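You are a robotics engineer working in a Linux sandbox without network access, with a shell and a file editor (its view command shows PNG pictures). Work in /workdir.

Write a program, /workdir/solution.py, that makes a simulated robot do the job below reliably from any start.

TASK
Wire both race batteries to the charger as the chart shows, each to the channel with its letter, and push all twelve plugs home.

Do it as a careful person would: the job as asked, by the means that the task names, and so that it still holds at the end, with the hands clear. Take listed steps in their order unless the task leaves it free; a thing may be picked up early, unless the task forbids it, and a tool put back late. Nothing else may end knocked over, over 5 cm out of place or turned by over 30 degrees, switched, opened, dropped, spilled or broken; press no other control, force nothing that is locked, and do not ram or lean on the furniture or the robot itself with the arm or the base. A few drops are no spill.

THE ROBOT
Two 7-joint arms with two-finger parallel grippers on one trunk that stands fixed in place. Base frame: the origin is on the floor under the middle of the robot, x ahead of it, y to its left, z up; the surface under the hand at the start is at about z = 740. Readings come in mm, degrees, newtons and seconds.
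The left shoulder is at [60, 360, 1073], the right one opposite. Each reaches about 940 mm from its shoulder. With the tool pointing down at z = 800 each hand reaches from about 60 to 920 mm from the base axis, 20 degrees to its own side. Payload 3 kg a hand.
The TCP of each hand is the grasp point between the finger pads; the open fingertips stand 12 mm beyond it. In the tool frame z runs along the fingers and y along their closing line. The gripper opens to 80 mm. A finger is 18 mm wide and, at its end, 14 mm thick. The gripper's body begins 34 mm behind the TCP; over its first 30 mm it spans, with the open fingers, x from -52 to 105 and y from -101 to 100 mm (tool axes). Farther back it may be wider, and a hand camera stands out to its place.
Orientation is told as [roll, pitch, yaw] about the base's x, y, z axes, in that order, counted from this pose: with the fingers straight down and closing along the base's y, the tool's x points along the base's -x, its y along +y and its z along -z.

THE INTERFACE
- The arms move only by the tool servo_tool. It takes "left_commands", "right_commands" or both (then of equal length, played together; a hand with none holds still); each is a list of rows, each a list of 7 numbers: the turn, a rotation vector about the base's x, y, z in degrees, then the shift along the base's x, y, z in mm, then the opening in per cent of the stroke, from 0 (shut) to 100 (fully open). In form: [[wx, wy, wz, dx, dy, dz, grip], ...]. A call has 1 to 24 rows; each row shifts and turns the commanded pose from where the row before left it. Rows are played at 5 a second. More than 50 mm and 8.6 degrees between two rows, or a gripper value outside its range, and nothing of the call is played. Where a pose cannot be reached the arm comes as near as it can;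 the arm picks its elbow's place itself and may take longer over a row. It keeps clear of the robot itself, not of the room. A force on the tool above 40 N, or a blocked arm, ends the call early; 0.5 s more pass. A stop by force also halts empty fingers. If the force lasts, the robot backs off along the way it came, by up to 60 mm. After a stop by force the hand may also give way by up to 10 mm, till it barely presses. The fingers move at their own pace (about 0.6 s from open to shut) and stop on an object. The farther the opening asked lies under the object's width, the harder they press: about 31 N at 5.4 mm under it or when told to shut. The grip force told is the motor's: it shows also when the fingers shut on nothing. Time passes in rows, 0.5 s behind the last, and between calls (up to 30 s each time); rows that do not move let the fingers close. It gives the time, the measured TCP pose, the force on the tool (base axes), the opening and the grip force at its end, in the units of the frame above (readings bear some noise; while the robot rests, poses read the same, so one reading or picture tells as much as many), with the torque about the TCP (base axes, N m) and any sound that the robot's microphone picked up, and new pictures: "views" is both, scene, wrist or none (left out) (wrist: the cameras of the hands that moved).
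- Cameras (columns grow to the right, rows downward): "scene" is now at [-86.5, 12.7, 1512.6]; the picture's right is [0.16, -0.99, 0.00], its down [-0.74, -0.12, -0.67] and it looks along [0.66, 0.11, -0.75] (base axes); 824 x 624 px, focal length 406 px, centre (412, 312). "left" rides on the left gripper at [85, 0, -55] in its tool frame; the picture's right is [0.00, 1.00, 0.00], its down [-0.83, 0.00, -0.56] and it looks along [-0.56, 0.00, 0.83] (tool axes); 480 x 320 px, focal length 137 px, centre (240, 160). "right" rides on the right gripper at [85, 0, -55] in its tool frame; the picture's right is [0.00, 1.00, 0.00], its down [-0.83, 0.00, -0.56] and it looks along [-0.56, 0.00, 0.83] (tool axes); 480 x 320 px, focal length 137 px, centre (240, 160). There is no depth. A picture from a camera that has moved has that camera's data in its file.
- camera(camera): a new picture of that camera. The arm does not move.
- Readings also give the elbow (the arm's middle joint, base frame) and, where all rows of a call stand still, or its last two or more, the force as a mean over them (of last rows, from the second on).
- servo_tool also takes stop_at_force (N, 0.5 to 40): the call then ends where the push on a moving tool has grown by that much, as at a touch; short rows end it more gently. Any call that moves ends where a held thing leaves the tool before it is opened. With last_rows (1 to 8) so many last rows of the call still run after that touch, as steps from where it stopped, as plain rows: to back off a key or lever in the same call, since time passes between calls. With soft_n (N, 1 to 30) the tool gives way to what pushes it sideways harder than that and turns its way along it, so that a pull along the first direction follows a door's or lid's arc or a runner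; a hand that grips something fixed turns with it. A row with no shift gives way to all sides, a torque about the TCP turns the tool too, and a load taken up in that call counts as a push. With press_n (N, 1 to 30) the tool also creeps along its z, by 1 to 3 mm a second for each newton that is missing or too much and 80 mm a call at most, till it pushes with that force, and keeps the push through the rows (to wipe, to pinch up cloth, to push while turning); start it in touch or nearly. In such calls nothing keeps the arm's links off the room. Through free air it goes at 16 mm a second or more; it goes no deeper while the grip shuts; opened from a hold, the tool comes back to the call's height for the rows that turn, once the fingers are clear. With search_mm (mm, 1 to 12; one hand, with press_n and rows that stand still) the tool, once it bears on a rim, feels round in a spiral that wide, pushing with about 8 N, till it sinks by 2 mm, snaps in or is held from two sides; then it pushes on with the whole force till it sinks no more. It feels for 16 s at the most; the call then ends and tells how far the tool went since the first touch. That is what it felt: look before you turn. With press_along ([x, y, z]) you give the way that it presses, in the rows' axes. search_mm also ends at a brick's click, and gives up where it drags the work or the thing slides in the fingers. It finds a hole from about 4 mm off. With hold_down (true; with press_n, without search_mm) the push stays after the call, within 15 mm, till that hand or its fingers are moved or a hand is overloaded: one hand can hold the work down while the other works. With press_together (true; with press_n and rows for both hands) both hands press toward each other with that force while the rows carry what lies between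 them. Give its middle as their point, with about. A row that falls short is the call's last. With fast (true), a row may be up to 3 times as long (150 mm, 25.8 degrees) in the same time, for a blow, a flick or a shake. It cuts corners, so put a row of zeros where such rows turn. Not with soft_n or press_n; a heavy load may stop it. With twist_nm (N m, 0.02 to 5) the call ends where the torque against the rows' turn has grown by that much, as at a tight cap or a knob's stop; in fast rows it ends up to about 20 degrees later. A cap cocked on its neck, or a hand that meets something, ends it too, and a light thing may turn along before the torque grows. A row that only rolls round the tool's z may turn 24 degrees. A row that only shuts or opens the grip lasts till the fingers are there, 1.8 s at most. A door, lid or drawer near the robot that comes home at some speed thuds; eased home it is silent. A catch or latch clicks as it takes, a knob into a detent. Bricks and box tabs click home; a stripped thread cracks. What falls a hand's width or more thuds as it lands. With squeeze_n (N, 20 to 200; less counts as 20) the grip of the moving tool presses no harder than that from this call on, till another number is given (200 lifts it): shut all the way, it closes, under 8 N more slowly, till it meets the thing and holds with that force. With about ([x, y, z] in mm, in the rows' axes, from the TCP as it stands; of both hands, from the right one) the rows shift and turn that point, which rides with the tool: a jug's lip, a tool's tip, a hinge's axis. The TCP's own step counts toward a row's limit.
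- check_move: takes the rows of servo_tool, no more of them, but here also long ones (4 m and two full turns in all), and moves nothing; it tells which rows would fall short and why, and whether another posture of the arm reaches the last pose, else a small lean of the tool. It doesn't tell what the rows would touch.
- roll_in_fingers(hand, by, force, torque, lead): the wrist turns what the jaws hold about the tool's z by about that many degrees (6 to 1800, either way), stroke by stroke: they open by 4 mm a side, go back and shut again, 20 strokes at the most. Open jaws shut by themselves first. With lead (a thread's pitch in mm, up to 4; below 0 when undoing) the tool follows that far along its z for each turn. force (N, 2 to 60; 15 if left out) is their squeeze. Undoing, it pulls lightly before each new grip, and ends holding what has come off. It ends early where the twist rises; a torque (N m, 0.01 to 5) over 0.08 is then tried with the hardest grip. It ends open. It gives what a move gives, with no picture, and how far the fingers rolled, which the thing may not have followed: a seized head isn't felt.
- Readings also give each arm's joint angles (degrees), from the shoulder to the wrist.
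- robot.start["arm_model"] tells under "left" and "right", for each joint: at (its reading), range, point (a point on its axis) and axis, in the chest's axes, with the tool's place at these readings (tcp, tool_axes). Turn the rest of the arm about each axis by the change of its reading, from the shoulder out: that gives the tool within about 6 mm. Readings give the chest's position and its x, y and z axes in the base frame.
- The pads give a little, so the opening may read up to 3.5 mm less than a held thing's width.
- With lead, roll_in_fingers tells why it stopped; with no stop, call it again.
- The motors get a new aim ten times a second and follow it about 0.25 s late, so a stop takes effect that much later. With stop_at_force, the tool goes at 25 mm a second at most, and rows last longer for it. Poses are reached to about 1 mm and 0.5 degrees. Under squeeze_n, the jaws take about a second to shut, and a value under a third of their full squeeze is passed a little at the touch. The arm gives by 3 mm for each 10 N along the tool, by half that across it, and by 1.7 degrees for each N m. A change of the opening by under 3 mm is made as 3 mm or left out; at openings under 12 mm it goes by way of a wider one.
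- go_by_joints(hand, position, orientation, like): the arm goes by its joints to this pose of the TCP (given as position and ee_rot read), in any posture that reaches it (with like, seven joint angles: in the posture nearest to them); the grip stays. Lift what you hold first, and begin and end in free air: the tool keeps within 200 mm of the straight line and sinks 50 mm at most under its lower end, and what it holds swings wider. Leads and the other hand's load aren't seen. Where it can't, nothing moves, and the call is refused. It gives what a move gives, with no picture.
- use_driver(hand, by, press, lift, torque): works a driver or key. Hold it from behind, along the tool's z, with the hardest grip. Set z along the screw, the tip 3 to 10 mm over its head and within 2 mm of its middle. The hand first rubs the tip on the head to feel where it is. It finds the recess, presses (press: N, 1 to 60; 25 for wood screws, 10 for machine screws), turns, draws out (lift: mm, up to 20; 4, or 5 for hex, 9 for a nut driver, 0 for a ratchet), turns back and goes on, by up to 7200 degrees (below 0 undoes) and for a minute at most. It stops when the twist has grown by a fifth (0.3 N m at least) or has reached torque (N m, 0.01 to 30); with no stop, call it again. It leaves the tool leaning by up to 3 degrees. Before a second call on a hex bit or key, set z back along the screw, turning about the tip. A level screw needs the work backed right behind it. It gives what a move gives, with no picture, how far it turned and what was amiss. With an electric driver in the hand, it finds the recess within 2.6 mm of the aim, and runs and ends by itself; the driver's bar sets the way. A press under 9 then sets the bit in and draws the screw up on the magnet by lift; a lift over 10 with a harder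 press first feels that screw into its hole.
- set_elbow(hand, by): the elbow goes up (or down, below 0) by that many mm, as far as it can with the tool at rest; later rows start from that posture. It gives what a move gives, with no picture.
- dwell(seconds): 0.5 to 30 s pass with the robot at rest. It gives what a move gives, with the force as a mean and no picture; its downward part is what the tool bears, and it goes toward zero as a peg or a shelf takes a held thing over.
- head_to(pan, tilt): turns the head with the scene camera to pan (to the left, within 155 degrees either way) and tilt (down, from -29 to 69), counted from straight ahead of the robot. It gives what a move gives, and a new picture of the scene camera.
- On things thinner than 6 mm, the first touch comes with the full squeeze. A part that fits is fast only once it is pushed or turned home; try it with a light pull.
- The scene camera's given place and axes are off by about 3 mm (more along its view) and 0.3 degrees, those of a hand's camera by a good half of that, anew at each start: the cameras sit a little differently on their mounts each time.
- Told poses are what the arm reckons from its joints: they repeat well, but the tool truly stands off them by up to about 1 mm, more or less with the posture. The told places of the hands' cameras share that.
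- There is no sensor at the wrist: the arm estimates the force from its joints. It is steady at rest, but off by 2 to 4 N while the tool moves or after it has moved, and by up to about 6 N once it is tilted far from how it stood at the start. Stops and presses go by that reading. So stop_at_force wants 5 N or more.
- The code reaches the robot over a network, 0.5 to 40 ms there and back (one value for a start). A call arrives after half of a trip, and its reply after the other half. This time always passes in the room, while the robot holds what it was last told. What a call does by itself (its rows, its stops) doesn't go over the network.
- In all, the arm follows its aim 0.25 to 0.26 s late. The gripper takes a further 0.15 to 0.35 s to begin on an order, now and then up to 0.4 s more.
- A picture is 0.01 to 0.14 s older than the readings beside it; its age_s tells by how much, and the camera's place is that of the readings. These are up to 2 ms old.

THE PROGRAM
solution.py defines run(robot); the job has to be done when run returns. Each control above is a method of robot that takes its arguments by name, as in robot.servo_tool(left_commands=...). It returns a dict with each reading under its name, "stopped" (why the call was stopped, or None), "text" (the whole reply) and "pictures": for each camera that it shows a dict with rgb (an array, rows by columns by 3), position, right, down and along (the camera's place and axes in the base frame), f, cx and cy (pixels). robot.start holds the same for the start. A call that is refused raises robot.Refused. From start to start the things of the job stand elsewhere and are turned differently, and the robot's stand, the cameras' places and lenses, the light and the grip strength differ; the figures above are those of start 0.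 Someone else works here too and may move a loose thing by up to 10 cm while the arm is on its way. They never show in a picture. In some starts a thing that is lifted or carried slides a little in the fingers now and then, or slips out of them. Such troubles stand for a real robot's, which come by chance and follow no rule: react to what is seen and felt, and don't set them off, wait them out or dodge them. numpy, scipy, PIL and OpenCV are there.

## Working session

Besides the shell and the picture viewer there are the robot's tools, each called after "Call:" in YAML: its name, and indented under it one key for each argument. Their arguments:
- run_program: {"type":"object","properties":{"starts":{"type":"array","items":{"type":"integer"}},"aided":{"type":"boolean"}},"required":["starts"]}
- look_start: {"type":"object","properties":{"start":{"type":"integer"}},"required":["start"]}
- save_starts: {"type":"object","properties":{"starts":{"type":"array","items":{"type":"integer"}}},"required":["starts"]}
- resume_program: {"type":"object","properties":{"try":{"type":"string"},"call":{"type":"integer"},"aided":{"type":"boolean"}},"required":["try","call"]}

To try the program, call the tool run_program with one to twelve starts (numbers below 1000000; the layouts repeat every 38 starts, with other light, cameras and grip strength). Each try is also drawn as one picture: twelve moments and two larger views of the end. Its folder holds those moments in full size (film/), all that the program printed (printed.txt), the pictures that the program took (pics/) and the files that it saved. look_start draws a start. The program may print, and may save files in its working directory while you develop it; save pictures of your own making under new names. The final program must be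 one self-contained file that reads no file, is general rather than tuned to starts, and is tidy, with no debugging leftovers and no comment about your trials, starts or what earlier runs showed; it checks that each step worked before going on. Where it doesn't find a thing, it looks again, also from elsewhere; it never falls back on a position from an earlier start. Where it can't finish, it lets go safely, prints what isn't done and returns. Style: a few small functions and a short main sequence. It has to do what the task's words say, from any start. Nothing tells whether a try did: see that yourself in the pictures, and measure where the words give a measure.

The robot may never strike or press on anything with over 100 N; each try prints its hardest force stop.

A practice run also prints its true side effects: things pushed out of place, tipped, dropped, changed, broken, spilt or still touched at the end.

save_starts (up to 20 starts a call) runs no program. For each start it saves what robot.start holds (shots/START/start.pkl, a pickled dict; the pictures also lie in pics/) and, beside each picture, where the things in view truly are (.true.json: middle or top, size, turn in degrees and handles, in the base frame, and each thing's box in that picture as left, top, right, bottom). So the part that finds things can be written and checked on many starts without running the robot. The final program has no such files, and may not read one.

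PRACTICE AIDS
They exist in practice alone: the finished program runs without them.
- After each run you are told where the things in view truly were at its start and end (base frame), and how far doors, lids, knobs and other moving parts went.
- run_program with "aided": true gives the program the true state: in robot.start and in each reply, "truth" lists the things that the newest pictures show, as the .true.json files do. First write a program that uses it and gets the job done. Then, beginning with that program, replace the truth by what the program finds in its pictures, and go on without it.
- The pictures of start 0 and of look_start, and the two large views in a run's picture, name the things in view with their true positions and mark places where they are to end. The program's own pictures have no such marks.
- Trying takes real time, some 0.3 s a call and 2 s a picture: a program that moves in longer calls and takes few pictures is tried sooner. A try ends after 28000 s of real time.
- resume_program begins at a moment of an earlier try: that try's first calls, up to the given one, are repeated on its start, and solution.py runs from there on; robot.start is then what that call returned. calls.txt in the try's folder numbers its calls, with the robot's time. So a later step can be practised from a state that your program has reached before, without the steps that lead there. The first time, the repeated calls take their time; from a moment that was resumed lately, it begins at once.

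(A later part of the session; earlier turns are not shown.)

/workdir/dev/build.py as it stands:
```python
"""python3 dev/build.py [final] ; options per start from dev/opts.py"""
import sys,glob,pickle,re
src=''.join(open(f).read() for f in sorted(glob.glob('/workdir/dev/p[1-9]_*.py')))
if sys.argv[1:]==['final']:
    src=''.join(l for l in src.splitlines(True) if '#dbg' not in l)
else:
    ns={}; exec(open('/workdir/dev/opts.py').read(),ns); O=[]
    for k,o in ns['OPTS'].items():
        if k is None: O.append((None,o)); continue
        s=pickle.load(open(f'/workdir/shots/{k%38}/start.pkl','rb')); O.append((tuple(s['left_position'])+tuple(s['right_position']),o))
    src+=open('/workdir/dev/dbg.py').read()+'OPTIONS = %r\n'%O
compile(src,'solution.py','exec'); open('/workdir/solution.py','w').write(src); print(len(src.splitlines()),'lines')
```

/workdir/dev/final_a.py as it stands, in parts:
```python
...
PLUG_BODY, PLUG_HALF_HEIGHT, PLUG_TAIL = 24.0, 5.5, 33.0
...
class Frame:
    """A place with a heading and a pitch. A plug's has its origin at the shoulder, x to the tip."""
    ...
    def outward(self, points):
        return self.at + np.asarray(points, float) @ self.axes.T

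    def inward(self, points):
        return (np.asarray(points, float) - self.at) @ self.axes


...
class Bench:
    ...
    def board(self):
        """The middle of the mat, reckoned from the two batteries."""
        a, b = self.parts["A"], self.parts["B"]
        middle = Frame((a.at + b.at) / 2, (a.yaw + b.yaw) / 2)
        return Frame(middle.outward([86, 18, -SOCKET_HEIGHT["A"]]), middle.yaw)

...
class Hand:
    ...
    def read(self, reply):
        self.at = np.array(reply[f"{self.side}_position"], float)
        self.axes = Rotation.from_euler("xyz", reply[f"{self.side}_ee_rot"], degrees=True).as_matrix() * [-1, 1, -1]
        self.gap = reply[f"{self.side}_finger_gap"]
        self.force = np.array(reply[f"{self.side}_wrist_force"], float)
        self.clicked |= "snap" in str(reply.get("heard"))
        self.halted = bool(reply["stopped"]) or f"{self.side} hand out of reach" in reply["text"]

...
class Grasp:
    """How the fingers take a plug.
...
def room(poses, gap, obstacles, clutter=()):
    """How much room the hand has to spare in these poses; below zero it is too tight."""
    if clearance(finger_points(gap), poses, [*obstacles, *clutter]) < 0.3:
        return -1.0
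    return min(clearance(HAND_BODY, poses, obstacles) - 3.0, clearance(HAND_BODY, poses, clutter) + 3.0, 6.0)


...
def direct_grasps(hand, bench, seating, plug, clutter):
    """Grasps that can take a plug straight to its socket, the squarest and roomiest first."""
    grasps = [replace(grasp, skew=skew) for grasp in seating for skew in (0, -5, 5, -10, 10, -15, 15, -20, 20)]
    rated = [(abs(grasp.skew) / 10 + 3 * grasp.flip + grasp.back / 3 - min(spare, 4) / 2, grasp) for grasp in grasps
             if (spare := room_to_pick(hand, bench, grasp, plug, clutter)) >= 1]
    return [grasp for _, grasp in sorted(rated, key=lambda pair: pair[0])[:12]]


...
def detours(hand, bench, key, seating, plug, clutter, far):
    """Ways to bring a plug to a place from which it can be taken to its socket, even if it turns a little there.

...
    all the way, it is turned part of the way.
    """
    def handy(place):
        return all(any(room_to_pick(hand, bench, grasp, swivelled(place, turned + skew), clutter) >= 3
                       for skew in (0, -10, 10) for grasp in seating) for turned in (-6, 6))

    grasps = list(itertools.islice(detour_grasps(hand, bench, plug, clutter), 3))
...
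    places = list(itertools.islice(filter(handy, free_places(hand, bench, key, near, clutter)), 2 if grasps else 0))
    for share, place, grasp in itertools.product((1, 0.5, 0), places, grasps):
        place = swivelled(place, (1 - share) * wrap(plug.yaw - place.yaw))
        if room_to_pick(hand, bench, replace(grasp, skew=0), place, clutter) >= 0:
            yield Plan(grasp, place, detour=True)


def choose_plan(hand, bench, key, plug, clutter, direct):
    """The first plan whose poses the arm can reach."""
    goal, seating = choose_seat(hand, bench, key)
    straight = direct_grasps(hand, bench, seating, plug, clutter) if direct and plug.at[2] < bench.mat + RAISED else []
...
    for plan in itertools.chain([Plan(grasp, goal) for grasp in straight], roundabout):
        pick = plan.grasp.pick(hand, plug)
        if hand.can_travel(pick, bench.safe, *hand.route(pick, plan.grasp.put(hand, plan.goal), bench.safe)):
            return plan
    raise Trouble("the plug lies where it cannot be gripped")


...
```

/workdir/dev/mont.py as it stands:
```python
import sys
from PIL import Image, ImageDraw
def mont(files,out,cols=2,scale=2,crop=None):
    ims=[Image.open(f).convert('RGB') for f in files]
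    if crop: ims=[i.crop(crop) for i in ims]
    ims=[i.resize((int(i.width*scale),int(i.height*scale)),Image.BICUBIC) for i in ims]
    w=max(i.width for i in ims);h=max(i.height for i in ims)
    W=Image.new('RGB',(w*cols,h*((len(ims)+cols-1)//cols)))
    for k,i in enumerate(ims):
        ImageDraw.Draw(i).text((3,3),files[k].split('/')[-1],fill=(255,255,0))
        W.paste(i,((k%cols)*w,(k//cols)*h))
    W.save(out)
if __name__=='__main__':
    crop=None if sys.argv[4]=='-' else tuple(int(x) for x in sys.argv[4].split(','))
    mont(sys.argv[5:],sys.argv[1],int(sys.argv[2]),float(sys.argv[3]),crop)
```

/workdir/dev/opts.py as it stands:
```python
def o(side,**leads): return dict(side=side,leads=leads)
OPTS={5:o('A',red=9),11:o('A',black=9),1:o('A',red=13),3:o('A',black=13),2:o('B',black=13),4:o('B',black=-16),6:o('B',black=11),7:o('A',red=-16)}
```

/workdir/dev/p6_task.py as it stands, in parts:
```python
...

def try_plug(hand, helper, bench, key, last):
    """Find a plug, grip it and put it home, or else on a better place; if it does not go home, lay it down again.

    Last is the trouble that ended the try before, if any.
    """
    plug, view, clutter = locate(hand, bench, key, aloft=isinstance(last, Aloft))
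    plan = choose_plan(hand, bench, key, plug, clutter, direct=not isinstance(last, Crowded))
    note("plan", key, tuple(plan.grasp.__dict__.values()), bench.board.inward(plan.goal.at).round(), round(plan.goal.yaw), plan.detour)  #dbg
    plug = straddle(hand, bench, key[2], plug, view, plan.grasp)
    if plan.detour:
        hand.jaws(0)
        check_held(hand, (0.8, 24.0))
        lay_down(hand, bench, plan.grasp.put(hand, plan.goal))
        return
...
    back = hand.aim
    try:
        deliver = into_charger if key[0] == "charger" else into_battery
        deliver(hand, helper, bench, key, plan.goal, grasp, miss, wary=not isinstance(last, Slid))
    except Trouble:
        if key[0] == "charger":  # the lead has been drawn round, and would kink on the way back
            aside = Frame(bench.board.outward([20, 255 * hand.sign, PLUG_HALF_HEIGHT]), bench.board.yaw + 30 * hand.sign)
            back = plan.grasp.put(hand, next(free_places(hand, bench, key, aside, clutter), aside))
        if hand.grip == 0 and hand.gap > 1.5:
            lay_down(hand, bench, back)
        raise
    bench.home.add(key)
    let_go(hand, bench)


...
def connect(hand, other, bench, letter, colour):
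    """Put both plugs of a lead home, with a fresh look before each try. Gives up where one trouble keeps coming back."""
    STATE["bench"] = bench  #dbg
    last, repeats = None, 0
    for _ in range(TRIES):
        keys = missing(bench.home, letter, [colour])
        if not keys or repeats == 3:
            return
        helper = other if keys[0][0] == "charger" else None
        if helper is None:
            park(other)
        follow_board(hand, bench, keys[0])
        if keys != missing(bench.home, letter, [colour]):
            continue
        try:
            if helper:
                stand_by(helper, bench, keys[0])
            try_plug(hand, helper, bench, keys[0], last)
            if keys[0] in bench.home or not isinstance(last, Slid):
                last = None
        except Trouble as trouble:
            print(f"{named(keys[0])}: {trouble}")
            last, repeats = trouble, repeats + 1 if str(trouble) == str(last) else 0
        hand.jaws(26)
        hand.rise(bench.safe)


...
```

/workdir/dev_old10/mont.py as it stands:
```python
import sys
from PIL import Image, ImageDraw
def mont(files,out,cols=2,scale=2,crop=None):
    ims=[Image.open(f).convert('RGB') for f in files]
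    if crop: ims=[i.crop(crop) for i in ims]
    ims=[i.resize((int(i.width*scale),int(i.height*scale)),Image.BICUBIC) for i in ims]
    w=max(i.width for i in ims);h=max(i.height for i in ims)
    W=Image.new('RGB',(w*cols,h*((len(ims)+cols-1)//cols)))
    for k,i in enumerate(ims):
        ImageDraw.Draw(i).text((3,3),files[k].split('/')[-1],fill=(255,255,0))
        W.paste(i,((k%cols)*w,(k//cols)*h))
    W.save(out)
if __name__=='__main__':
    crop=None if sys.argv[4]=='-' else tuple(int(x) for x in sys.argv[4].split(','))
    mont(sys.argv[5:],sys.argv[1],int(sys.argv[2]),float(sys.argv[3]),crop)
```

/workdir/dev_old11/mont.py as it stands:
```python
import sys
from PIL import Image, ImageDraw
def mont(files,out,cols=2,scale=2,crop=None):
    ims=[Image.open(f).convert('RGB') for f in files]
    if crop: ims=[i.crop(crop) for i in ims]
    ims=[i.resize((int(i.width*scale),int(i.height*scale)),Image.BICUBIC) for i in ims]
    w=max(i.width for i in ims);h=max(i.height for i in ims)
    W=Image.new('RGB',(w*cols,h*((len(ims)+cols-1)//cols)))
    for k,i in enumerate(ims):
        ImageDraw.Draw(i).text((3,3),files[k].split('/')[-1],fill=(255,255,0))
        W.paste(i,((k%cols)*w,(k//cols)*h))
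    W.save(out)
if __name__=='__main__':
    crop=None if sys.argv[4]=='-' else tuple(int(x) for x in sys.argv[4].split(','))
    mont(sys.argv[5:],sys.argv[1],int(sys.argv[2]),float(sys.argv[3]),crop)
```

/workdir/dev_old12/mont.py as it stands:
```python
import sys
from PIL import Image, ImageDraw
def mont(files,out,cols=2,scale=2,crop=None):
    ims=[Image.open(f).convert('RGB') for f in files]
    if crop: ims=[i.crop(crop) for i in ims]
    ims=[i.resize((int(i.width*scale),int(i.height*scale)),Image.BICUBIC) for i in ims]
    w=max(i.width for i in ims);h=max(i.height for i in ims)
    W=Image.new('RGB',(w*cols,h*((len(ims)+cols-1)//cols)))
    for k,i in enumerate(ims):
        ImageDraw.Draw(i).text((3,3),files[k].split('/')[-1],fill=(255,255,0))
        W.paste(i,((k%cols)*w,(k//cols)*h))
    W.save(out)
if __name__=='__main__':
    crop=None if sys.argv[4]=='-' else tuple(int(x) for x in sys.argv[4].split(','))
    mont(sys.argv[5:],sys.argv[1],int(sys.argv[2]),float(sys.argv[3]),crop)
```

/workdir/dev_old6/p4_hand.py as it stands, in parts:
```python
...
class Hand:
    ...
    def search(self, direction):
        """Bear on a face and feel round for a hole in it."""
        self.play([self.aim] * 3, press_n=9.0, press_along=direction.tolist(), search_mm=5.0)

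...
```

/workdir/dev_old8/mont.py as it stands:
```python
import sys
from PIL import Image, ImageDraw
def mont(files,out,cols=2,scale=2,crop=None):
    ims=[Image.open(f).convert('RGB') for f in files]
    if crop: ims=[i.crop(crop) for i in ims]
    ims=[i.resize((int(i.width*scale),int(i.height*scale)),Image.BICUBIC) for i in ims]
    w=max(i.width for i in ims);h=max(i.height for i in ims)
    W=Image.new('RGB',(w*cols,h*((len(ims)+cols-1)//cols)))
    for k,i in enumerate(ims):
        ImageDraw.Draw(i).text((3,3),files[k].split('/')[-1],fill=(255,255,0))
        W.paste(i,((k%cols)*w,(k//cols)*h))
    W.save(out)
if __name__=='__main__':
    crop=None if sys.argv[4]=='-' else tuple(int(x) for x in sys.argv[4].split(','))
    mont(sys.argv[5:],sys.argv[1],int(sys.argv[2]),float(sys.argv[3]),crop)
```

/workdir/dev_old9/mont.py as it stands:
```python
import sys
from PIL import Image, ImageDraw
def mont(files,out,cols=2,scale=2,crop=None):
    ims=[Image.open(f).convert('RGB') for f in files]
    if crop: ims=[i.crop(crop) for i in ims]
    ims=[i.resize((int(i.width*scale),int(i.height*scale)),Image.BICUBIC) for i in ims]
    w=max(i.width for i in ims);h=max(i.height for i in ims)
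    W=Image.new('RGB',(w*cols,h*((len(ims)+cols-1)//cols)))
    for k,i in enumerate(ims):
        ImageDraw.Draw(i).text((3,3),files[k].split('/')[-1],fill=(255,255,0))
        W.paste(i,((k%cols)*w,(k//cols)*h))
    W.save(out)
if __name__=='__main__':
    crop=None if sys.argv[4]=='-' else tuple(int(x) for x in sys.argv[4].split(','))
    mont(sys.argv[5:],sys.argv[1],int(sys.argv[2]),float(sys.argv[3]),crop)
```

```bash
cd /workdir; python3 - <<'E'
def edit(p,*pairs):
    s=open(p).read()
    for a,b in pairs:
        assert s.count(a)==1,a
        s=s.replace(a,b)
    open(p,'w').write(s)
edit('dev/p5_plan.py',
 ("outward([60, 250 * hand.sign, PLUG_HALF_HEIGHT])) if far","outward([60, 280 * hand.sign, PLUG_HALF_HEIGHT])) if far"),
 ("With far, that is well out on the mat, where its lead lies flat. Where the wrist cannot turn the plug\n    all the way, it is turned part of the way.",
  "With far, that is well out on the mat, where the hand has the most room. Where the wrist cannot turn the plug\n    all the way, it is turned part of the way."),
 ("def choose_plan(hand, bench, key, plug, clutter, direct):","def choose_plan(hand, bench, key, plug, clutter, direct, far):"),
 ('far=not direct and key[0] != "charger")','far and key[0] != "charger")'))
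edit('dev/p6_task.py',
 ("def try_plug(hand, helper, bench, key, last):","def try_plug(hand, helper, bench, key, last, moves):"),
 ("    Last is the trouble that ended the try before, if any.\n","    Last is the trouble that ended the try before, if any; moves counts the detours that this plug has made.\n"),
 ("direct=not isinstance(last, Crowded))","direct=not isinstance(last, Crowded), far=moves >= 2)"),
 ("    last, repeats = None, 0\n","    last, repeats, moves = None, 0, 0\n"),
 ("            try_plug(hand, helper, bench, keys[0], last)\n","            try_plug(hand, helper, bench, keys[0], last, moves)\n            moves = 0 if keys[0] in bench.home else moves + 1\n"))
E
cat >> dev/why.py <<'E'
    h.can_travel=lambda *a:True; h.reaches=lambda *a:True; h.aim=np.zeros(6)
    for far in (False,True):
        p=choose_plan(h,b,('A','A','black'),plug,clutter,True,far); print('  far',far,p.grasp,b.board.inward(p.goal.at).round(),round(p.goal.yaw),p.detour)
    print('  then',[len(direct_grasps(h,b,[Grasp(30,back=3)],Frame(p.goal.at+[-10,-12,0],y),clutter)) for y in (40,50,60,70)])
E
python3 dev/why.py | grep -v fing; echo 'OPTS={}' > dev/opts.py; python3 dev/build.py final; diff dev/final_a.py solution.py
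```

```text
051_start3 [ 79. 238.   5.] 55
  far False Grasp(lean=0, flip=False, roll=0, skew=0, back=0) [ 90. 260.   6.] 33 True
  far True Grasp(lean=0, flip=False, roll=0, skew=0, back=0) [ 40. 280.   6.] 45 True
  then [0, 2, 3, 4]
051_start3 [ 78. 230.   5.] 53
  far False Grasp(lean=0, flip=False, roll=0, skew=0, back=0) [ 90. 250.   6.] 31 True
  far True Grasp(lean=0, flip=False, roll=0, skew=0, back=0) [ 40. 280.   6.] 45 True
  then [0, 2, 2, 4]
051_start11 [ 78. 236.   5.] 55
  far False Grasp(lean=0, flip=False, roll=0, skew=0, back=0) [ 90. 260.   6.] 34 True
  far True Grasp(lean=0, flip=False, roll=0, skew=0, back=0) [ 80. 280.   6.] 40 True
  then [9, 9, 9, 9]
1410 lines
839c839
<     With far, that is well out on the mat, where its lead lies flat. Where the wrist cannot turn the plug
---
>     With far, that is well out on the mat, where the hand has the most room. Where the wrist cannot turn the plug
847c847
<     near = replace(plug, at=bench.board.outward([60, 250 * hand.sign, PLUG_HALF_HEIGHT])) if far else plug
---
>     near = replace(plug, at=bench.board.outward([60, 280 * hand.sign, PLUG_HALF_HEIGHT])) if far else plug
855c855
< def choose_plan(hand, bench, key, plug, clutter, direct):
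---
> def choose_plan(hand, bench, key, plug, clutter, direct, far):
859c859
<     roundabout = detours(hand, bench, key, seating, plug, clutter, far=not direct and key[0] != "charger")
---
>     roundabout = detours(hand, bench, key, seating, plug, clutter, far and key[0] != "charger")
964c964,965
< SQUARE_GAP = (8.5, 12.8)  # the fingers' gap when they lie flat on a plug's body
---
> BODY_GAP = (8.5, 16.5)  # the fingers' gap when they hold a plug's body
> FLAT_GAP = 12.8  # beyond this, they hold it by its edges
967c968
< def check_held(hand, gaps=SQUARE_GAP):
---
> def check_held(hand, gaps=BODY_GAP):
969c970
<         raise Trouble(f"the fingers do not hold the plug squarely (gap {hand.gap} mm)")
---
>         raise Trouble(f"the fingers do not hold the plug's body (gap {hand.gap} mm)")
989c990,992
<     return replace(plug, pitch=min(seen.pitch, 15.0) if seen.pitch > 3.5 else 0.0)
---
>     plug.pitch = np.interp(seen.pitch, (3.4, 3.5, 15, 18, 33), (0, 3.5, 15, 15, 30))
>     plug.at[2] = max(plug.at[2], bench.mat + 2 + NOSE[colour] * np.sin(np.radians(plug.pitch)))
>     return plug
1003c1006
< def grip(hand, plug, grasp):
---
> def grip(hand, key, plug, grasp):
1006,1007c1009,1010
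<     A plug whose lead holds its tail up keeps that slant. Returns the grasp as it has turned out,
<     and by how much the tool misses that, in its own axes.
---
>     A plug whose lead holds its tail up keeps that slant, and a round pin for a battery may stay on its edge.
>     Returns the grasp as it has turned out, and by how much the tool misses that, in its own axes.
1015c1018
<     if hand.gap >= SQUARE_GAP[1]:
---
>     if hand.gap >= (FLAT_GAP if key[0] == "charger" or key[2] == "white" else BODY_GAP[1]):
1099c1102
<             if hand.gap < SQUARE_GAP[0] or self.depth > self.nose + 6:
---
>             if hand.gap < BODY_GAP[0] or self.depth > self.nose + 6:
1134,1135c1137,1138
<         line = self.hand.at
<         for gap, at, rows in ((0, self.depth, 1), (16, self.depth, 4), (16, depth, 1), (0, depth, 5)):
---
>         line, wide = self.hand.at, max(16.0, self.hand.gap + 4.5)
>         for gap, at, rows in ((0, self.depth, 1), (wide, self.depth, 4), (wide, depth, 1), (0, depth, 5)):
1152c1155
<             if hand.gap > SQUARE_GAP[0] and not (hand.clicked or self.keeled):
---
>             if hand.gap > BODY_GAP[0] and not (hand.clicked or self.keeled):
1292c1295
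< def try_plug(hand, helper, bench, key, last):
---
> def try_plug(hand, helper, bench, key, last, moves):
1295c1298
<     Last is the trouble that ended the try before, if any.
---
>     Last is the trouble that ended the try before, if any; moves counts the detours that this plug has made.
1298c1301
<     plan = choose_plan(hand, bench, key, plug, clutter, direct=not isinstance(last, Crowded))
---
>     plan = choose_plan(hand, bench, key, plug, clutter, direct=not isinstance(last, Crowded), far=moves >= 2)
1305c1308
<     grasp, miss = grip(hand, plug, plan.grasp)
---
>     grasp, miss = grip(hand, key, plug, plan.grasp)
1348c1351
<     last, repeats = None, 0
---
>     last, repeats, moves = None, 0, 0
1362c1365,1366
<             try_plug(hand, helper, bench, keys[0], last)
---
>             try_plug(hand, helper, bench, keys[0], last, moves)
>             moves = 0 if keys[0] in bench.home else moves + 1
```

```bash
cd /workdir; python3 - <<'E'
import glob,re
for f in sorted(glob.glob('runs/0[345]*/printed.txt')):
    L=open(f).read().split('\n')
    out=[]
    for i,l in enumerate(L):
        if 'of battery' in l and 'lie flat' in l and not l.startswith('white'):
            m=[x for x in L[max(i-6,0):i] if 'see#' in x]
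            out.append(l[0]+l.split(':')[0][-1]+' '+(re.search(r'\(.*?\) h\S+ p\S+',m[-1]).group(0) if m and re.search(r'\(.*?\) h\S+ p\S+',m[-1]) else '?'))
    if out: print(f.split('/')[1],out[:4])
E
sed -i 's/outward(\[60, 280 \* hand.sign/outward([70, 280 * hand.sign/' dev/p5_plan.py; sed -i 's/far=moves >= 2)/far=moves % 3 == 2)/' dev/p6_task.py; python3 dev/why.py | grep "far True\|then"; python3 dev/build.py final; grep -n "OPT\|DEBUG\|note(\|show(\|spy(\|STATE\|dbg\|truth\|open(" solution.py; awk 'length>135' solution.py | wc -l
```

```text
041_start113 ['rB (48 -232 7) h-58 p1']
044_start0 ['bA (-4 272 8) h70 p4']
044_start10 ['bA (25 164 6) h-25 p-1']
046_start6 ['bA (39 157 8) h-10 p21']
048_start11 ['bA (34 159 9) h-2 p22']
048_start5 ['rA (-21 185 10) h17 p23', 'rA (-0 172 9) h0 p25']
049_start215 ['bB ?', 'bB ?', 'bB ?', 'bB ?']
  far True Grasp(lean=0, flip=False, roll=0, skew=0, back=0) [ 50. 290.   6.] 45 True
  then [7, 9, 9, 9]
  far True Grasp(lean=0, flip=False, roll=0, skew=0, back=0) [ 50. 290.   6.] 45 True
  then [6, 9, 9, 9]
  far True Grasp(lean=0, flip=False, roll=0, skew=0, back=0) [ 50. 290.   6.] 47 True
  then [9, 8, 9, 9]
1410 lines
0
```

```bash
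cd /workdir; files=$(python3 - <<'E'
import re,shutil
for r in ('041_start113','044_start0','044_start10'):
    L=open(f'runs/{r}/printed.txt').read().split('\n')
    i=[i for i,l in enumerate(L) if 'of battery' in l and 'lie flat' in l and not l.startswith('white')][0]
    n=int(re.search(r'see#(\d+)',[x for x in L[i-6:i] if 'see#' in x][-1])[1]); shutil.copy(f'runs/{r}/see%03d.jpg'%n,f'v/{r}.jpg'); print(f'v/{r}.jpg')
E
); python3 dev/mont.py v/m6.png 3 2 360,200,600,440 $files
```

```text
(no output)
```

View /workdir/v/m6.png

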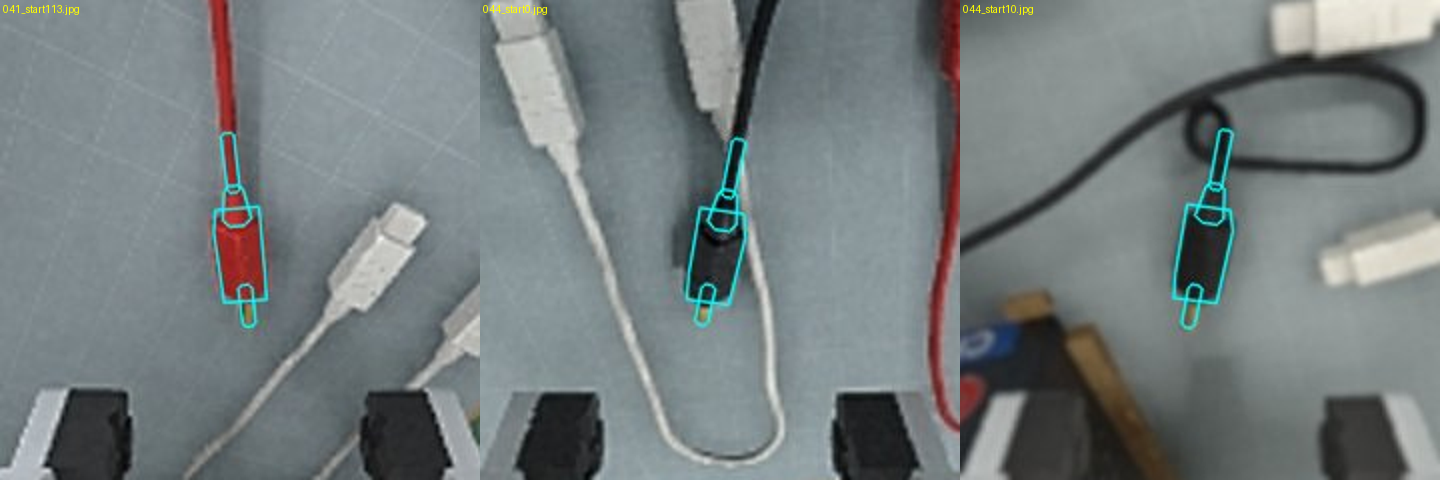

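```bash
cd /workdir; cp solution.py dev/final_b.py; python3 -c "
import ast; s=open('/workdir/solution.py').read(); exec(s); print(run, 'SQUARE_GAP' in s)"
```

```text
<function run at 0x7f718ac1fba0> False
```

Call:
run_program:
  starts: [224,225,226,227,228,229,230,231,232,233]

```text
start 224: the program ran to its end; ended at 1120 s after 953 calls; force stops 0; side effects: none; picture: runs/052_start224/film.png
truly, at the start (base frame, mm): red lead middle [608.0, 256.0, 752.0]; red plug middle [585.0, 163.0, 754.0], turned 179.0 degrees; red plug middle [627.0, 162.0, 754.0], turned 179.0 degrees; white lead middle [707.0, 254.0, 752.0]; white plug middle [683.0, 164.0, 754.0], turned 179.0 degrees; white plug middle [725.0, 163.0, 754.0], turned 179.0 degrees; black lead middle [804.0, 252.0, 752.0]; black plug middle [781.0, 158.0, 754.0], turned 179.0 degrees; black plug middle [823.0, 157.0, 754.0], turned 179.0 degrees; black lead middle [594.0, -360.0, 752.0]; black plug middle [575.0, -266.0, 754.0], turned -1.0 degrees; black plug middle [617.0, -267.0, 754.0], turned -1.0 degrees; red lead middle [692.0, -362.0, 752.0]; red plug middle [673.0, -268.0, 754.0], turned -1.0 degrees; red plug middle [715.0, -269.0, 754.0], turned -1.0 degrees; white lead middle [789.0, -364.0, 752.0]
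truly, at the end (base frame, mm): red lead middle [601.0, 27.0, 790.0]; red plug middle [717.0, 37.0, 781.0], turned -91.0 degrees; red plug middle [611.0, 45.0, 784.0], turned -5.0 degrees; white lead middle [601.0, -8.0, 790.0]; white plug middle [713.0, -26.0, 781.0], turned -94.0 degrees; white plug middle [611.0, 13.0, 787.0], turned -2.0 degrees; black lead middle [630.0, -50.0, 791.0]; black plug middle [717.0, 5.0, 781.0], turned -91.0 degrees; black plug middle [609.0, -19.0, 784.0], turned -2.0 degrees; black lead middle [606.0, -156.0, 801.0]; black plug middle [714.0, -115.0, 781.0], turned -91.0 degrees; black plug middle [605.0, -184.0, 784.0], turned 179.0 degrees; red lead middle [599.0, -87.0, 795.0]; red plug middle [715.0, -82.0, 781.0], turned -91.0 degrees; red plug middle [607.0, -120.0, 784.0], turned 180.0 degrees; white lead middle [598.0, -137.0, 788.0]
black plug of battery A: the plug has slid in the fingers
all twelve plugs are home

start 225: the program ran to its end; ended at 1199 s after 1048 calls; force stops 1, the hardest at 40 N; side effects: none; picture: runs/052_start225/film.png
truly, at the start (base frame, mm): red lead middle [609.0, 189.0, 752.0]; red plug middle [587.0, 95.0, 754.0], turned 179.0 degrees; red plug middle [629.0, 95.0, 754.0], turned 179.0 degrees; white lead middle [707.0, 188.0, 752.0]; white plug middle [685.0, 97.0, 754.0], turned 179.0 degrees; white plug middle [727.0, 97.0, 754.0], turned 179.0 degrees; black lead middle [805.0, 187.0, 752.0]; black plug middle [783.0, 93.0, 754.0], turned 179.0 degrees; black plug middle [825.0, 93.0, 754.0], turned 179.0 degrees; black lead middle [603.0, -428.0, 752.0]; black plug middle [583.0, -334.0, 754.0], turned -1.0 degrees; black plug middle [625.0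, -334.0, 754.0], turned -1.0 degrees; red lead middle [701.0, -429.0, 752.0]; red plug middle [681.0, -335.0, 754.0], turned -1.0 degrees; red plug middle [723.0, -335.0, 754.0], turned -1.0 degrees; white lead middle [799.0, -430.0, 752.0]
truly, at the end (base frame, mm): red lead middle [607.0, -41.0, 789.0]; red plug middle [722.0, -30.0, 781.0], turned -90.0 degrees; red plug middle [616.0, -24.0, 784.0], turned 2.0 degrees; white lead middle [606.0, -76.0, 790.0]; white plug middle [718.0, -93.0, 781.0], turned -95.0 degrees; white plug middle [616.0, -56.0, 787.0], turned -2.0 degrees; black lead middle [642.0, -125.0, 791.0]; black plug middle [722.0, -62.0, 781.0], turned -90.0 degrees; black plug middle [615.0, -88.0, 784.0], turned 1.0 degrees; black lead middle [613.0, -220.0, 809.0]; black plug middle [720.0, -182.0, 781.0], turned -90.0 degrees; black plug middle [613.0, -253.0, 784.0], turned 180.0 degrees; red lead middle [617.0, -184.0, 808.0]; red plug middle [721.0, -150.0, 781.0], turned -91.0 degrees; red plug middle [614.0, -189.0, 784.0], turned 0.0 degrees; white lead middle [605.0, -205.0, 791.0]
red plug of battery B: the plug sticks before it is home
all twelve plugs are home

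start 226: the program ran to its end; ended at 1109 s after 978 calls; force stops 1, the hardest at 40 N; side effects: none; picture: runs/052_start226/film.png
truly, at the start (base frame, mm): red lead middle [596.0, 269.0, 752.0]; red plug middle [577.0, 176.0, 754.0], turned -179.0 degrees; red plug middle [619.0, 176.0, 754.0], turned -179.0 degrees; white lead middle [695.0, 271.0, 752.0]; white plug middle [675.0, 180.0, 754.0], turned -179.0 degrees; white plug middle [717.0, 180.0, 754.0], turned -179.0 degrees; black lead middle [792.0, 272.0, 752.0]; black plug middle [773.0, 178.0, 754.0], turned -179.0 degrees; black plug middle [815.0, 178.0, 754.0], turned -179.0 degrees; black lead middle [603.0, -347.0, 752.0]; black plug middle [581.0, -253.0, 754.0], turned 1.0 degrees; black plug middle [623.0, -253.0, 754.0], turned 1.0 degrees; red lead middle [701.0, -346.0, 752.0]; red plug middle [679.0, -252.0, 754.0], turned 1.0 degrees; red plug middle [721.0, -252.0, 754.0], turned 1.0 degrees; white lead middle [799.0, -345.0, 752.0]
truly, at the end (base frame, mm): red lead middle [597.0, 40.0, 790.0]; red plug middle [713.0, 54.0, 781.0], turned -89.0 degrees; red plug middle [606.0, 57.0, 784.0], turned -3.0 degrees; white lead middle [597.0, 4.0, 790.0]; white plug middle [711.0, -9.0, 781.0], turned -92.0 degrees; white plug middle [606.0, 25.0, 787.0], turned -1.0 degrees; black lead middle [636.0, -41.0, 788.0]; black plug middle [713.0, 22.0, 781.0], turned -89.0 degrees; black plug middle [607.0, -7.0, 784.0], turned 1.0 degrees; black lead middle [608.0, -143.0, 801.0]; black plug middle [714.0, -98.0, 781.0], turned -89.0 degrees; black plug middle [608.0, -171.0, 784.0], turned -179.0 degrees; red lead middle [600.0, -69.0, 797.0]; red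 plug middle [715.0, -66.0, 781.0], turned -89.0 degrees; red plug middle [607.0, -108.0, 784.0], turned -179.0 degrees; white lead middle [599.0, -124.0, 790.0]
black plug of battery A: the plug did not click home
all twelve plugs are home

start 227: the program ran to its end; ended at 1073 s after 947 calls; force stops 1, the hardest at 40 N; side effects: none; picture: runs/052_start227/film.png
truly, at the start (base frame, mm): red lead middle [658.0, 317.0, 752.0]; red plug middle [638.0, 224.0, 754.0], turned -180.0 degrees; red plug middle [680.0, 224.0, 754.0], turned -180.0 degrees; white lead middle [756.0, 318.0, 752.0]; white plug middle [736.0, 227.0, 754.0], turned -180.0 degrees; white plug middle [778.0, 228.0, 754.0], turned -180.0 degrees; black lead middle [854.0, 319.0, 752.0]; black plug middle [834.0, 225.0, 754.0], turned -180.0 degrees; black plug middle [876.0, 225.0, 754.0], turned -180.0 degrees; black lead middle [663.0, -299.0, 752.0]; black plug middle [641.0, -205.0, 754.0], turned 0.0 degrees; black plug middle [683.0, -205.0, 754.0], turned 0.0 degrees; red lead middle [761.0, -298.0, 752.0]; red plug middle [739.0, -205.0, 754.0], turned 0.0 degrees; red plug middle [781.0, -204.0, 754.0], turned 0.0 degrees; white lead middle [859.0, -297.0, 752.0]
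truly, at the end (base frame, mm): red lead middle [658.0, 89.0, 789.0]; red plug middle [774.0, 102.0, 781.0], turned -89.0 degrees; red plug middle [667.0, 106.0, 784.0], turned -1.0 degrees; white lead middle [657.0, 53.0, 790.0]; white plug middle [771.0, 39.0, 781.0], turned -94.0 degrees; white plug middle [667.0, 74.0, 787.0], turned -2.0 degrees; black lead middle [694.0, 8.0, 788.0]; black plug middle [773.0, 70.0, 781.0], turned -89.0 degrees; black plug middle [667.0, 42.0, 784.0], turned 0.0 degrees; black lead middle [668.0, -96.0, 799.0]; black plug middle [668.0, -123.0, 784.0], turned 179.0 degrees; red lead middle [659.0, -20.0, 799.0]; red plug middle [774.0, -18.0, 781.0], turned -89.0 degrees; red plug middle [668.0, -59.0, 784.0], turned -177.0 degrees; white lead middle [659.0, -76.0, 788.0]; white plug middle [771.0, -81.0, 781.0], turned -90.0 degrees
black plug of battery B: the right hand was stopped on its way
all twelve plugs are home

start 228: the program ran to its end; ended at 1097 s after 958 calls; force stops 0; side effects: none; picture: runs/052_start228/film.png
truly, at the start (base frame, mm): red lead middle [614.0, 372.0, 752.0]; red plug middle [591.0, 278.0, 754.0], turned 179.0 degrees; red plug middle [633.0, 277.0, 754.0], turned 179.0 degrees; white lead middle [712.0, 370.0, 752.0]; white plug middle [689.0, 279.0, 754.0], turned 179.0 degrees; white plug middle [731.0, 279.0, 754.0], turned 179.0 degrees; black lead middle [809.0, 368.0, 752.0]; black plug middle [787.0, 274.0, 754.0], turned 179.0 degrees; black plug middle [829.0, 274.0, 754.0], turned 179.0 degrees; black lead middle [602.0, -245.0, 752.0]; black plug middle [583.0, -151.0, 754.0], turned -1.0 degrees; black plug middle [625.0, -151.0, 754.0],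 turned -1.0 degrees; red lead middle [700.0, -247.0, 752.0]; red plug middle [681.0, -153.0, 754.0], turned -1.0 degrees; red plug middle [723.0, -153.0, 754.0], turned -1.0 degrees; white lead middle [798.0, -248.0, 752.0]
truly, at the end (base frame, mm): red lead middle [607.0, 143.0, 789.0]; red plug middle [723.0, 154.0, 781.0], turned -91.0 degrees; red plug middle [616.0, 160.0, 784.0], turned 0.0 degrees; white lead middle [607.0, 108.0, 790.0]; white plug middle [720.0, 90.0, 781.0], turned -93.0 degrees; white plug middle [616.0, 128.0, 787.0], turned -4.0 degrees; black lead middle [638.0, 62.0, 788.0]; black plug middle [723.0, 121.0, 781.0], turned -91.0 degrees; black plug middle [615.0, 96.0, 784.0], turned -2.0 degrees; black lead middle [613.0, -40.0, 800.0]; black plug middle [721.0, 2.0, 781.0], turned -91.0 degrees; black plug middle [612.0, -69.0, 784.0], turned 178.0 degrees; red lead middle [606.0, 35.0, 801.0]; red plug middle [722.0, 34.0, 781.0], turned -91.0 degrees; red plug middle [613.0, -5.0, 784.0], turned -180.0 degrees; white lead middle [605.0, -22.0, 788.0]
red plug of channel B: the right hand was stopped on its way
all twelve plugs are home

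start 229: the program ran to its end; ended at 1042 s after 904 calls; force stops 0; side effects: none; picture: runs/052_start229/film.png
truly, at the start (base frame, mm): red lead middle [588.0, 271.0, 752.0]; red plug middle [569.0, 177.0, 754.0], turned -179.0 degrees; red plug middle [611.0, 178.0, 754.0], turned -179.0 degrees; white lead middle [686.0, 272.0, 752.0]; white plug middle [667.0, 181.0, 754.0], turned -179.0 degrees; white plug middle [709.0, 182.0, 754.0], turned -179.0 degrees; black lead middle [784.0, 274.0, 752.0]; black plug middle [765.0, 180.0, 754.0], turned -179.0 degrees; black plug middle [807.0, 180.0, 754.0], turned -179.0 degrees; black lead middle [597.0, -345.0, 752.0]; black plug middle [574.0, -252.0, 754.0], turned 1.0 degrees; black plug middle [616.0, -251.0, 754.0], turned 1.0 degrees; red lead middle [695.0, -344.0, 752.0]; red plug middle [672.0, -251.0, 754.0], turned 1.0 degrees; red plug middle [714.0, -250.0, 754.0], turned 1.0 degrees; white lead middle [792.0, -343.0, 752.0]
truly, at the end (base frame, mm): red lead middle [590.0, 42.0, 789.0]; red plug middle [705.0, 56.0, 781.0], turned -89.0 degrees; red plug middle [598.0, 60.0, 784.0], turned 2.0 degrees; white lead middle [589.0, 7.0, 791.0]; white plug middle [703.0, -6.0, 781.0], turned -95.0 degrees; white plug middle [599.0, 28.0, 787.0], turned -1.0 degrees; black lead middle [626.0, -38.0, 789.0]; black plug middle [706.0, 24.0, 781.0], turned -89.0 degrees; black plug middle [599.0, -4.0, 784.0], turned 1.0 degrees; black lead middle [601.0, -141.0, 801.0]; black plug middle [708.0, -96.0, 781.0], turned -89.0 degrees; black plug middle [602.0, -169.0, 784.0], turned -178.0 degrees; red lead middle [592.0, -68.0, 797.0]; red plug middle [707.0, -64.0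, 781.0], turned -89.0 degrees; red plug middle [601.0, -105.0, 784.0], turned -175.0 degrees; white lead middle [592.0, -121.0, 788.0]
all twelve plugs are home

start 230: the program ran to its end; ended at 1026 s after 922 calls; force stops 0; side effects: none; picture: runs/052_start230/film.png
truly, at the start (base frame, mm): red lead middle [589.0, 257.0, 752.0]; red plug middle [568.0, 163.0, 754.0], turned 180.0 degrees; red plug middle [610.0, 163.0, 754.0], turned 180.0 degrees; white lead middle [687.0, 257.0, 752.0]; white plug middle [666.0, 166.0, 754.0], turned 180.0 degrees; white plug middle [708.0, 166.0, 754.0], turned 180.0 degrees; black lead middle [785.0, 256.0, 752.0]; black plug middle [764.0, 163.0, 754.0], turned 180.0 degrees; black plug middle [806.0, 163.0, 754.0], turned 180.0 degrees; black lead middle [588.0, -360.0, 752.0]; black plug middle [567.0, -266.0, 754.0], turned 0.0 degrees; black plug middle [609.0, -266.0, 754.0], turned 0.0 degrees; red lead middle [686.0, -360.0, 752.0]; red plug middle [665.0, -266.0, 754.0], turned 0.0 degrees; red plug middle [707.0, -266.0, 754.0], turned 0.0 degrees; white lead middle [784.0, -360.0, 752.0]
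truly, at the end (base frame, mm): red lead middle [587.0, 28.0, 789.0]; red plug middle [702.0, 40.0, 781.0], turned -90.0 degrees; red plug middle [595.0, 45.0, 784.0], turned 1.0 degrees; white lead middle [587.0, -8.0, 790.0]; white plug middle [700.0, -24.0, 781.0], turned -91.0 degrees; white plug middle [596.0, 13.0, 787.0], turned -2.0 degrees; black lead middle [623.0, -54.0, 789.0]; black plug middle [703.0, 8.0, 781.0], turned -90.0 degrees; black plug middle [595.0, -19.0, 784.0], turned -1.0 degrees; black lead middle [594.0, -151.0, 808.0]; black plug middle [702.0, -112.0, 781.0], turned -90.0 degrees; black plug middle [594.0, -184.0, 784.0], turned 180.0 degrees; red lead middle [588.0, -80.0, 800.0]; red plug middle [702.0, -80.0, 781.0], turned -90.0 degrees; red plug middle [595.0, -120.0, 784.0], turned -179.0 degrees; white lead middle [586.0, -136.0, 789.0]
all twelve plugs are home

start 231: the program ran to its end; ended at 1016 s after 916 calls; force stops 0; side effects: none; picture: runs/052_start231/film.png
truly, at the start (base frame, mm): red lead middle [614.0, 287.0, 752.0]; red plug middle [593.0, 193.0, 754.0], turned -180.0 degrees; red plug middle [635.0, 193.0, 754.0], turned -180.0 degrees; white lead middle [712.0, 287.0, 752.0]; white plug middle [691.0, 196.0, 754.0], turned -180.0 degrees; white plug middle [733.0, 196.0, 754.0], turned -180.0 degrees; black lead middle [810.0, 287.0, 752.0]; black plug middle [789.0, 193.0, 754.0], turned -180.0 degrees; black plug middle [831.0, 193.0, 754.0], turned -180.0 degrees; black lead middle [615.0, -330.0, 752.0]; black plug middle [594.0, -236.0, 754.0], turned 0.0 degrees; black plug middle [636.0, -236.0, 754.0], turned 0.0 degrees; red lead middle [713.0, -330.0,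 752.0]; red plug middle [692.0, -236.0, 754.0], turned 0.0 degrees; red plug middle [734.0, -236.0, 754.0], turned 0.0 degrees; white lead middle [811.0, -329.0, 752.0]
truly, at the end (base frame, mm): red lead middle [613.0, 58.0, 789.0]; red plug middle [729.0, 71.0, 781.0], turned -90.0 degrees; red plug middle [622.0, 75.0, 784.0], turned 0.0 degrees; white lead middle [612.0, 23.0, 790.0]; white plug middle [726.0, 8.0, 781.0], turned -94.0 degrees; white plug middle [622.0, 43.0, 787.0], turned -1.0 degrees; black lead middle [648.0, -23.0, 789.0]; black plug middle [729.0, 39.0, 781.0], turned -90.0 degrees; black plug middle [622.0, 11.0, 784.0], turned 0.0 degrees; black lead middle [621.0, -124.0, 802.0]; black plug middle [729.0, -81.0, 781.0], turned -90.0 degrees; black plug middle [621.0, -153.0, 784.0], turned -179.0 degrees; red lead middle [613.0, -53.0, 796.0]; red plug middle [729.0, -49.0, 781.0], turned -90.0 degrees; red plug middle [621.0, -89.0, 784.0], turned 180.0 degrees; white lead middle [613.0, -105.0, 789.0]
all twelve plugs are home

start 232: the program ran to its end; ended at 1023 s after 882 calls; force stops 1, the hardest at 40 N; side effects: none; picture: runs/052_start232/film.png
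truly, at the start (base frame, mm): red lead middle [649.0, 338.0, 752.0]; red plug middle [630.0, 244.0, 754.0], turned -179.0 degrees; red plug middle [672.0, 245.0, 754.0], turned -179.0 degrees; white lead middle [747.0, 340.0, 752.0]; white plug middle [728.0, 249.0, 754.0], turned -179.0 degrees; white plug middle [770.0, 250.0, 754.0], turned -179.0 degrees; black lead middle [845.0, 342.0, 752.0]; black plug middle [826.0, 248.0, 754.0], turned -179.0 degrees; black plug middle [868.0, 249.0, 754.0], turned -179.0 degrees; black lead middle [661.0, -278.0, 752.0]; black plug middle [638.0, -185.0, 754.0], turned 1.0 degrees; black plug middle [680.0, -184.0, 754.0], turned 1.0 degrees; red lead middle [759.0, -276.0, 752.0]; red plug middle [736.0, -183.0, 754.0], turned 1.0 degrees; red plug middle [778.0, -182.0, 754.0], turned 1.0 degrees; white lead middle [857.0, -274.0, 752.0]
truly, at the end (base frame, mm): red lead middle [652.0, 110.0, 789.0]; red plug middle [767.0, 124.0, 781.0], turned -89.0 degrees; red plug middle [660.0, 127.0, 784.0], turned 3.0 degrees; white lead middle [652.0, 74.0, 790.0]; white plug middle [766.0, 60.0, 781.0], turned -90.0 degrees; white plug middle [660.0, 95.0, 787.0], turned 0.0 degrees; black lead middle [689.0, 29.0, 789.0]; black plug middle [768.0, 92.0, 781.0], turned -89.0 degrees; black plug middle [661.0, 63.0, 784.0], turned 1.0 degrees; black lead middle [663.0, -74.0, 801.0]; black plug middle [770.0, -28.0, 781.0], turned -88.0 degrees; black plug middle [664.0, -102.0, 784.0], turned -177.0 degrees; red lead middle [655.0, 0.0, 797.0]; red plug middle [769.0, 4.0, 781.0], turned -89.0 degrees; red plug middle [663.0, -38.0, 784.0], turned -177.0 degrees; white lead middle [655.0, -54.0, 790.0]
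all twelve plugs are home

start 233: the program ran to its end; ended at 1063 s after 920 calls; force stops 0; side effects: none; picture: runs/052_start233/film.png
truly, at the start (base frame, mm): red lead middle [650.0, 284.0, 752.0]; red plug middle [629.0, 191.0, 754.0], turned -180.0 degrees; red plug middle [671.0, 191.0, 754.0], turned 180.0 degrees; white lead middle [748.0, 284.0, 752.0]; white plug middle [727.0, 194.0, 754.0], turned -180.0 degrees; white plug middle [769.0, 194.0, 754.0], turned 180.0 degrees; black lead middle [846.0, 284.0, 752.0]; black plug middle [825.0, 190.0, 754.0], turned -180.0 degrees; black plug middle [867.0, 190.0, 754.0], turned 180.0 degrees; black lead middle [651.0, -332.0, 752.0]; black plug middle [629.0, -238.0, 754.0], turned 0.0 degrees; black plug middle [671.0, -239.0, 754.0], turned 0.0 degrees; red lead middle [748.0, -332.0, 752.0]; red plug middle [727.0, -239.0, 754.0], turned 0.0 degrees; red plug middle [769.0, -239.0, 754.0], turned 0.0 degrees; white lead middle [846.0, -332.0, 752.0]
truly, at the end (base frame, mm): red lead middle [649.0, 54.0, 790.0]; red plug middle [765.0, 68.0, 781.0], turned -90.0 degrees; red plug middle [658.0, 73.0, 784.0], turned -3.0 degrees; white lead middle [648.0, 20.0, 789.0]; white plug middle [761.0, 5.0, 781.0], turned -95.0 degrees; white plug middle [658.0, 41.0, 787.0], turned -1.0 degrees; black lead middle [683.0, -25.0, 788.0]; black plug middle [765.0, 36.0, 781.0], turned -90.0 degrees; black plug middle [658.0, 9.0, 784.0], turned 0.0 degrees; black lead middle [658.0, -128.0, 800.0]; black plug middle [765.0, -84.0, 781.0], turned -90.0 degrees; black plug middle [658.0, -156.0, 784.0], turned -180.0 degrees; red lead middle [649.0, -55.0, 797.0]; red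 plug middle [765.0, -52.0, 781.0], turned -90.0 degrees; red plug middle [658.0, -92.0, 784.0], turned -179.0 degrees; white lead middle [649.0, -108.0, 790.0]
all twelve plugs are home
```

```bash
cd /workdir; cmp solution.py dev/final_b.py && cmp solution.py runs/052_start233/solution.py && echo same; files=""; for s in $(seq 224 233); do f=$(ls runs/052_start$s/pics/*_right.png | awk -F/ '{split($NF,a,"_"); print a[1]+0, $0}' | sort -n | tail -n 1 | cut -d' ' -f2); cp $f v/end_$s.png; files="$files v/end_$s.png"; done; python3 dev/mont.py v/m7.png 4 1.5 130,10,460,250 $files; ls runs/052_start225/pics/*_right.png | sed 's/.*\///; s/_right.png//' | sort -n | tr '\n' ' '
```

```text
same
000 009 013 016 020 023 027 543 549 559 573 617 621 630 644 648 655 669 760 764 768 772 782 797 801 808 823 862 868 876 888 919 923 932 947 981 987 995 1008 1038 1042 1051 1066 1103 
```

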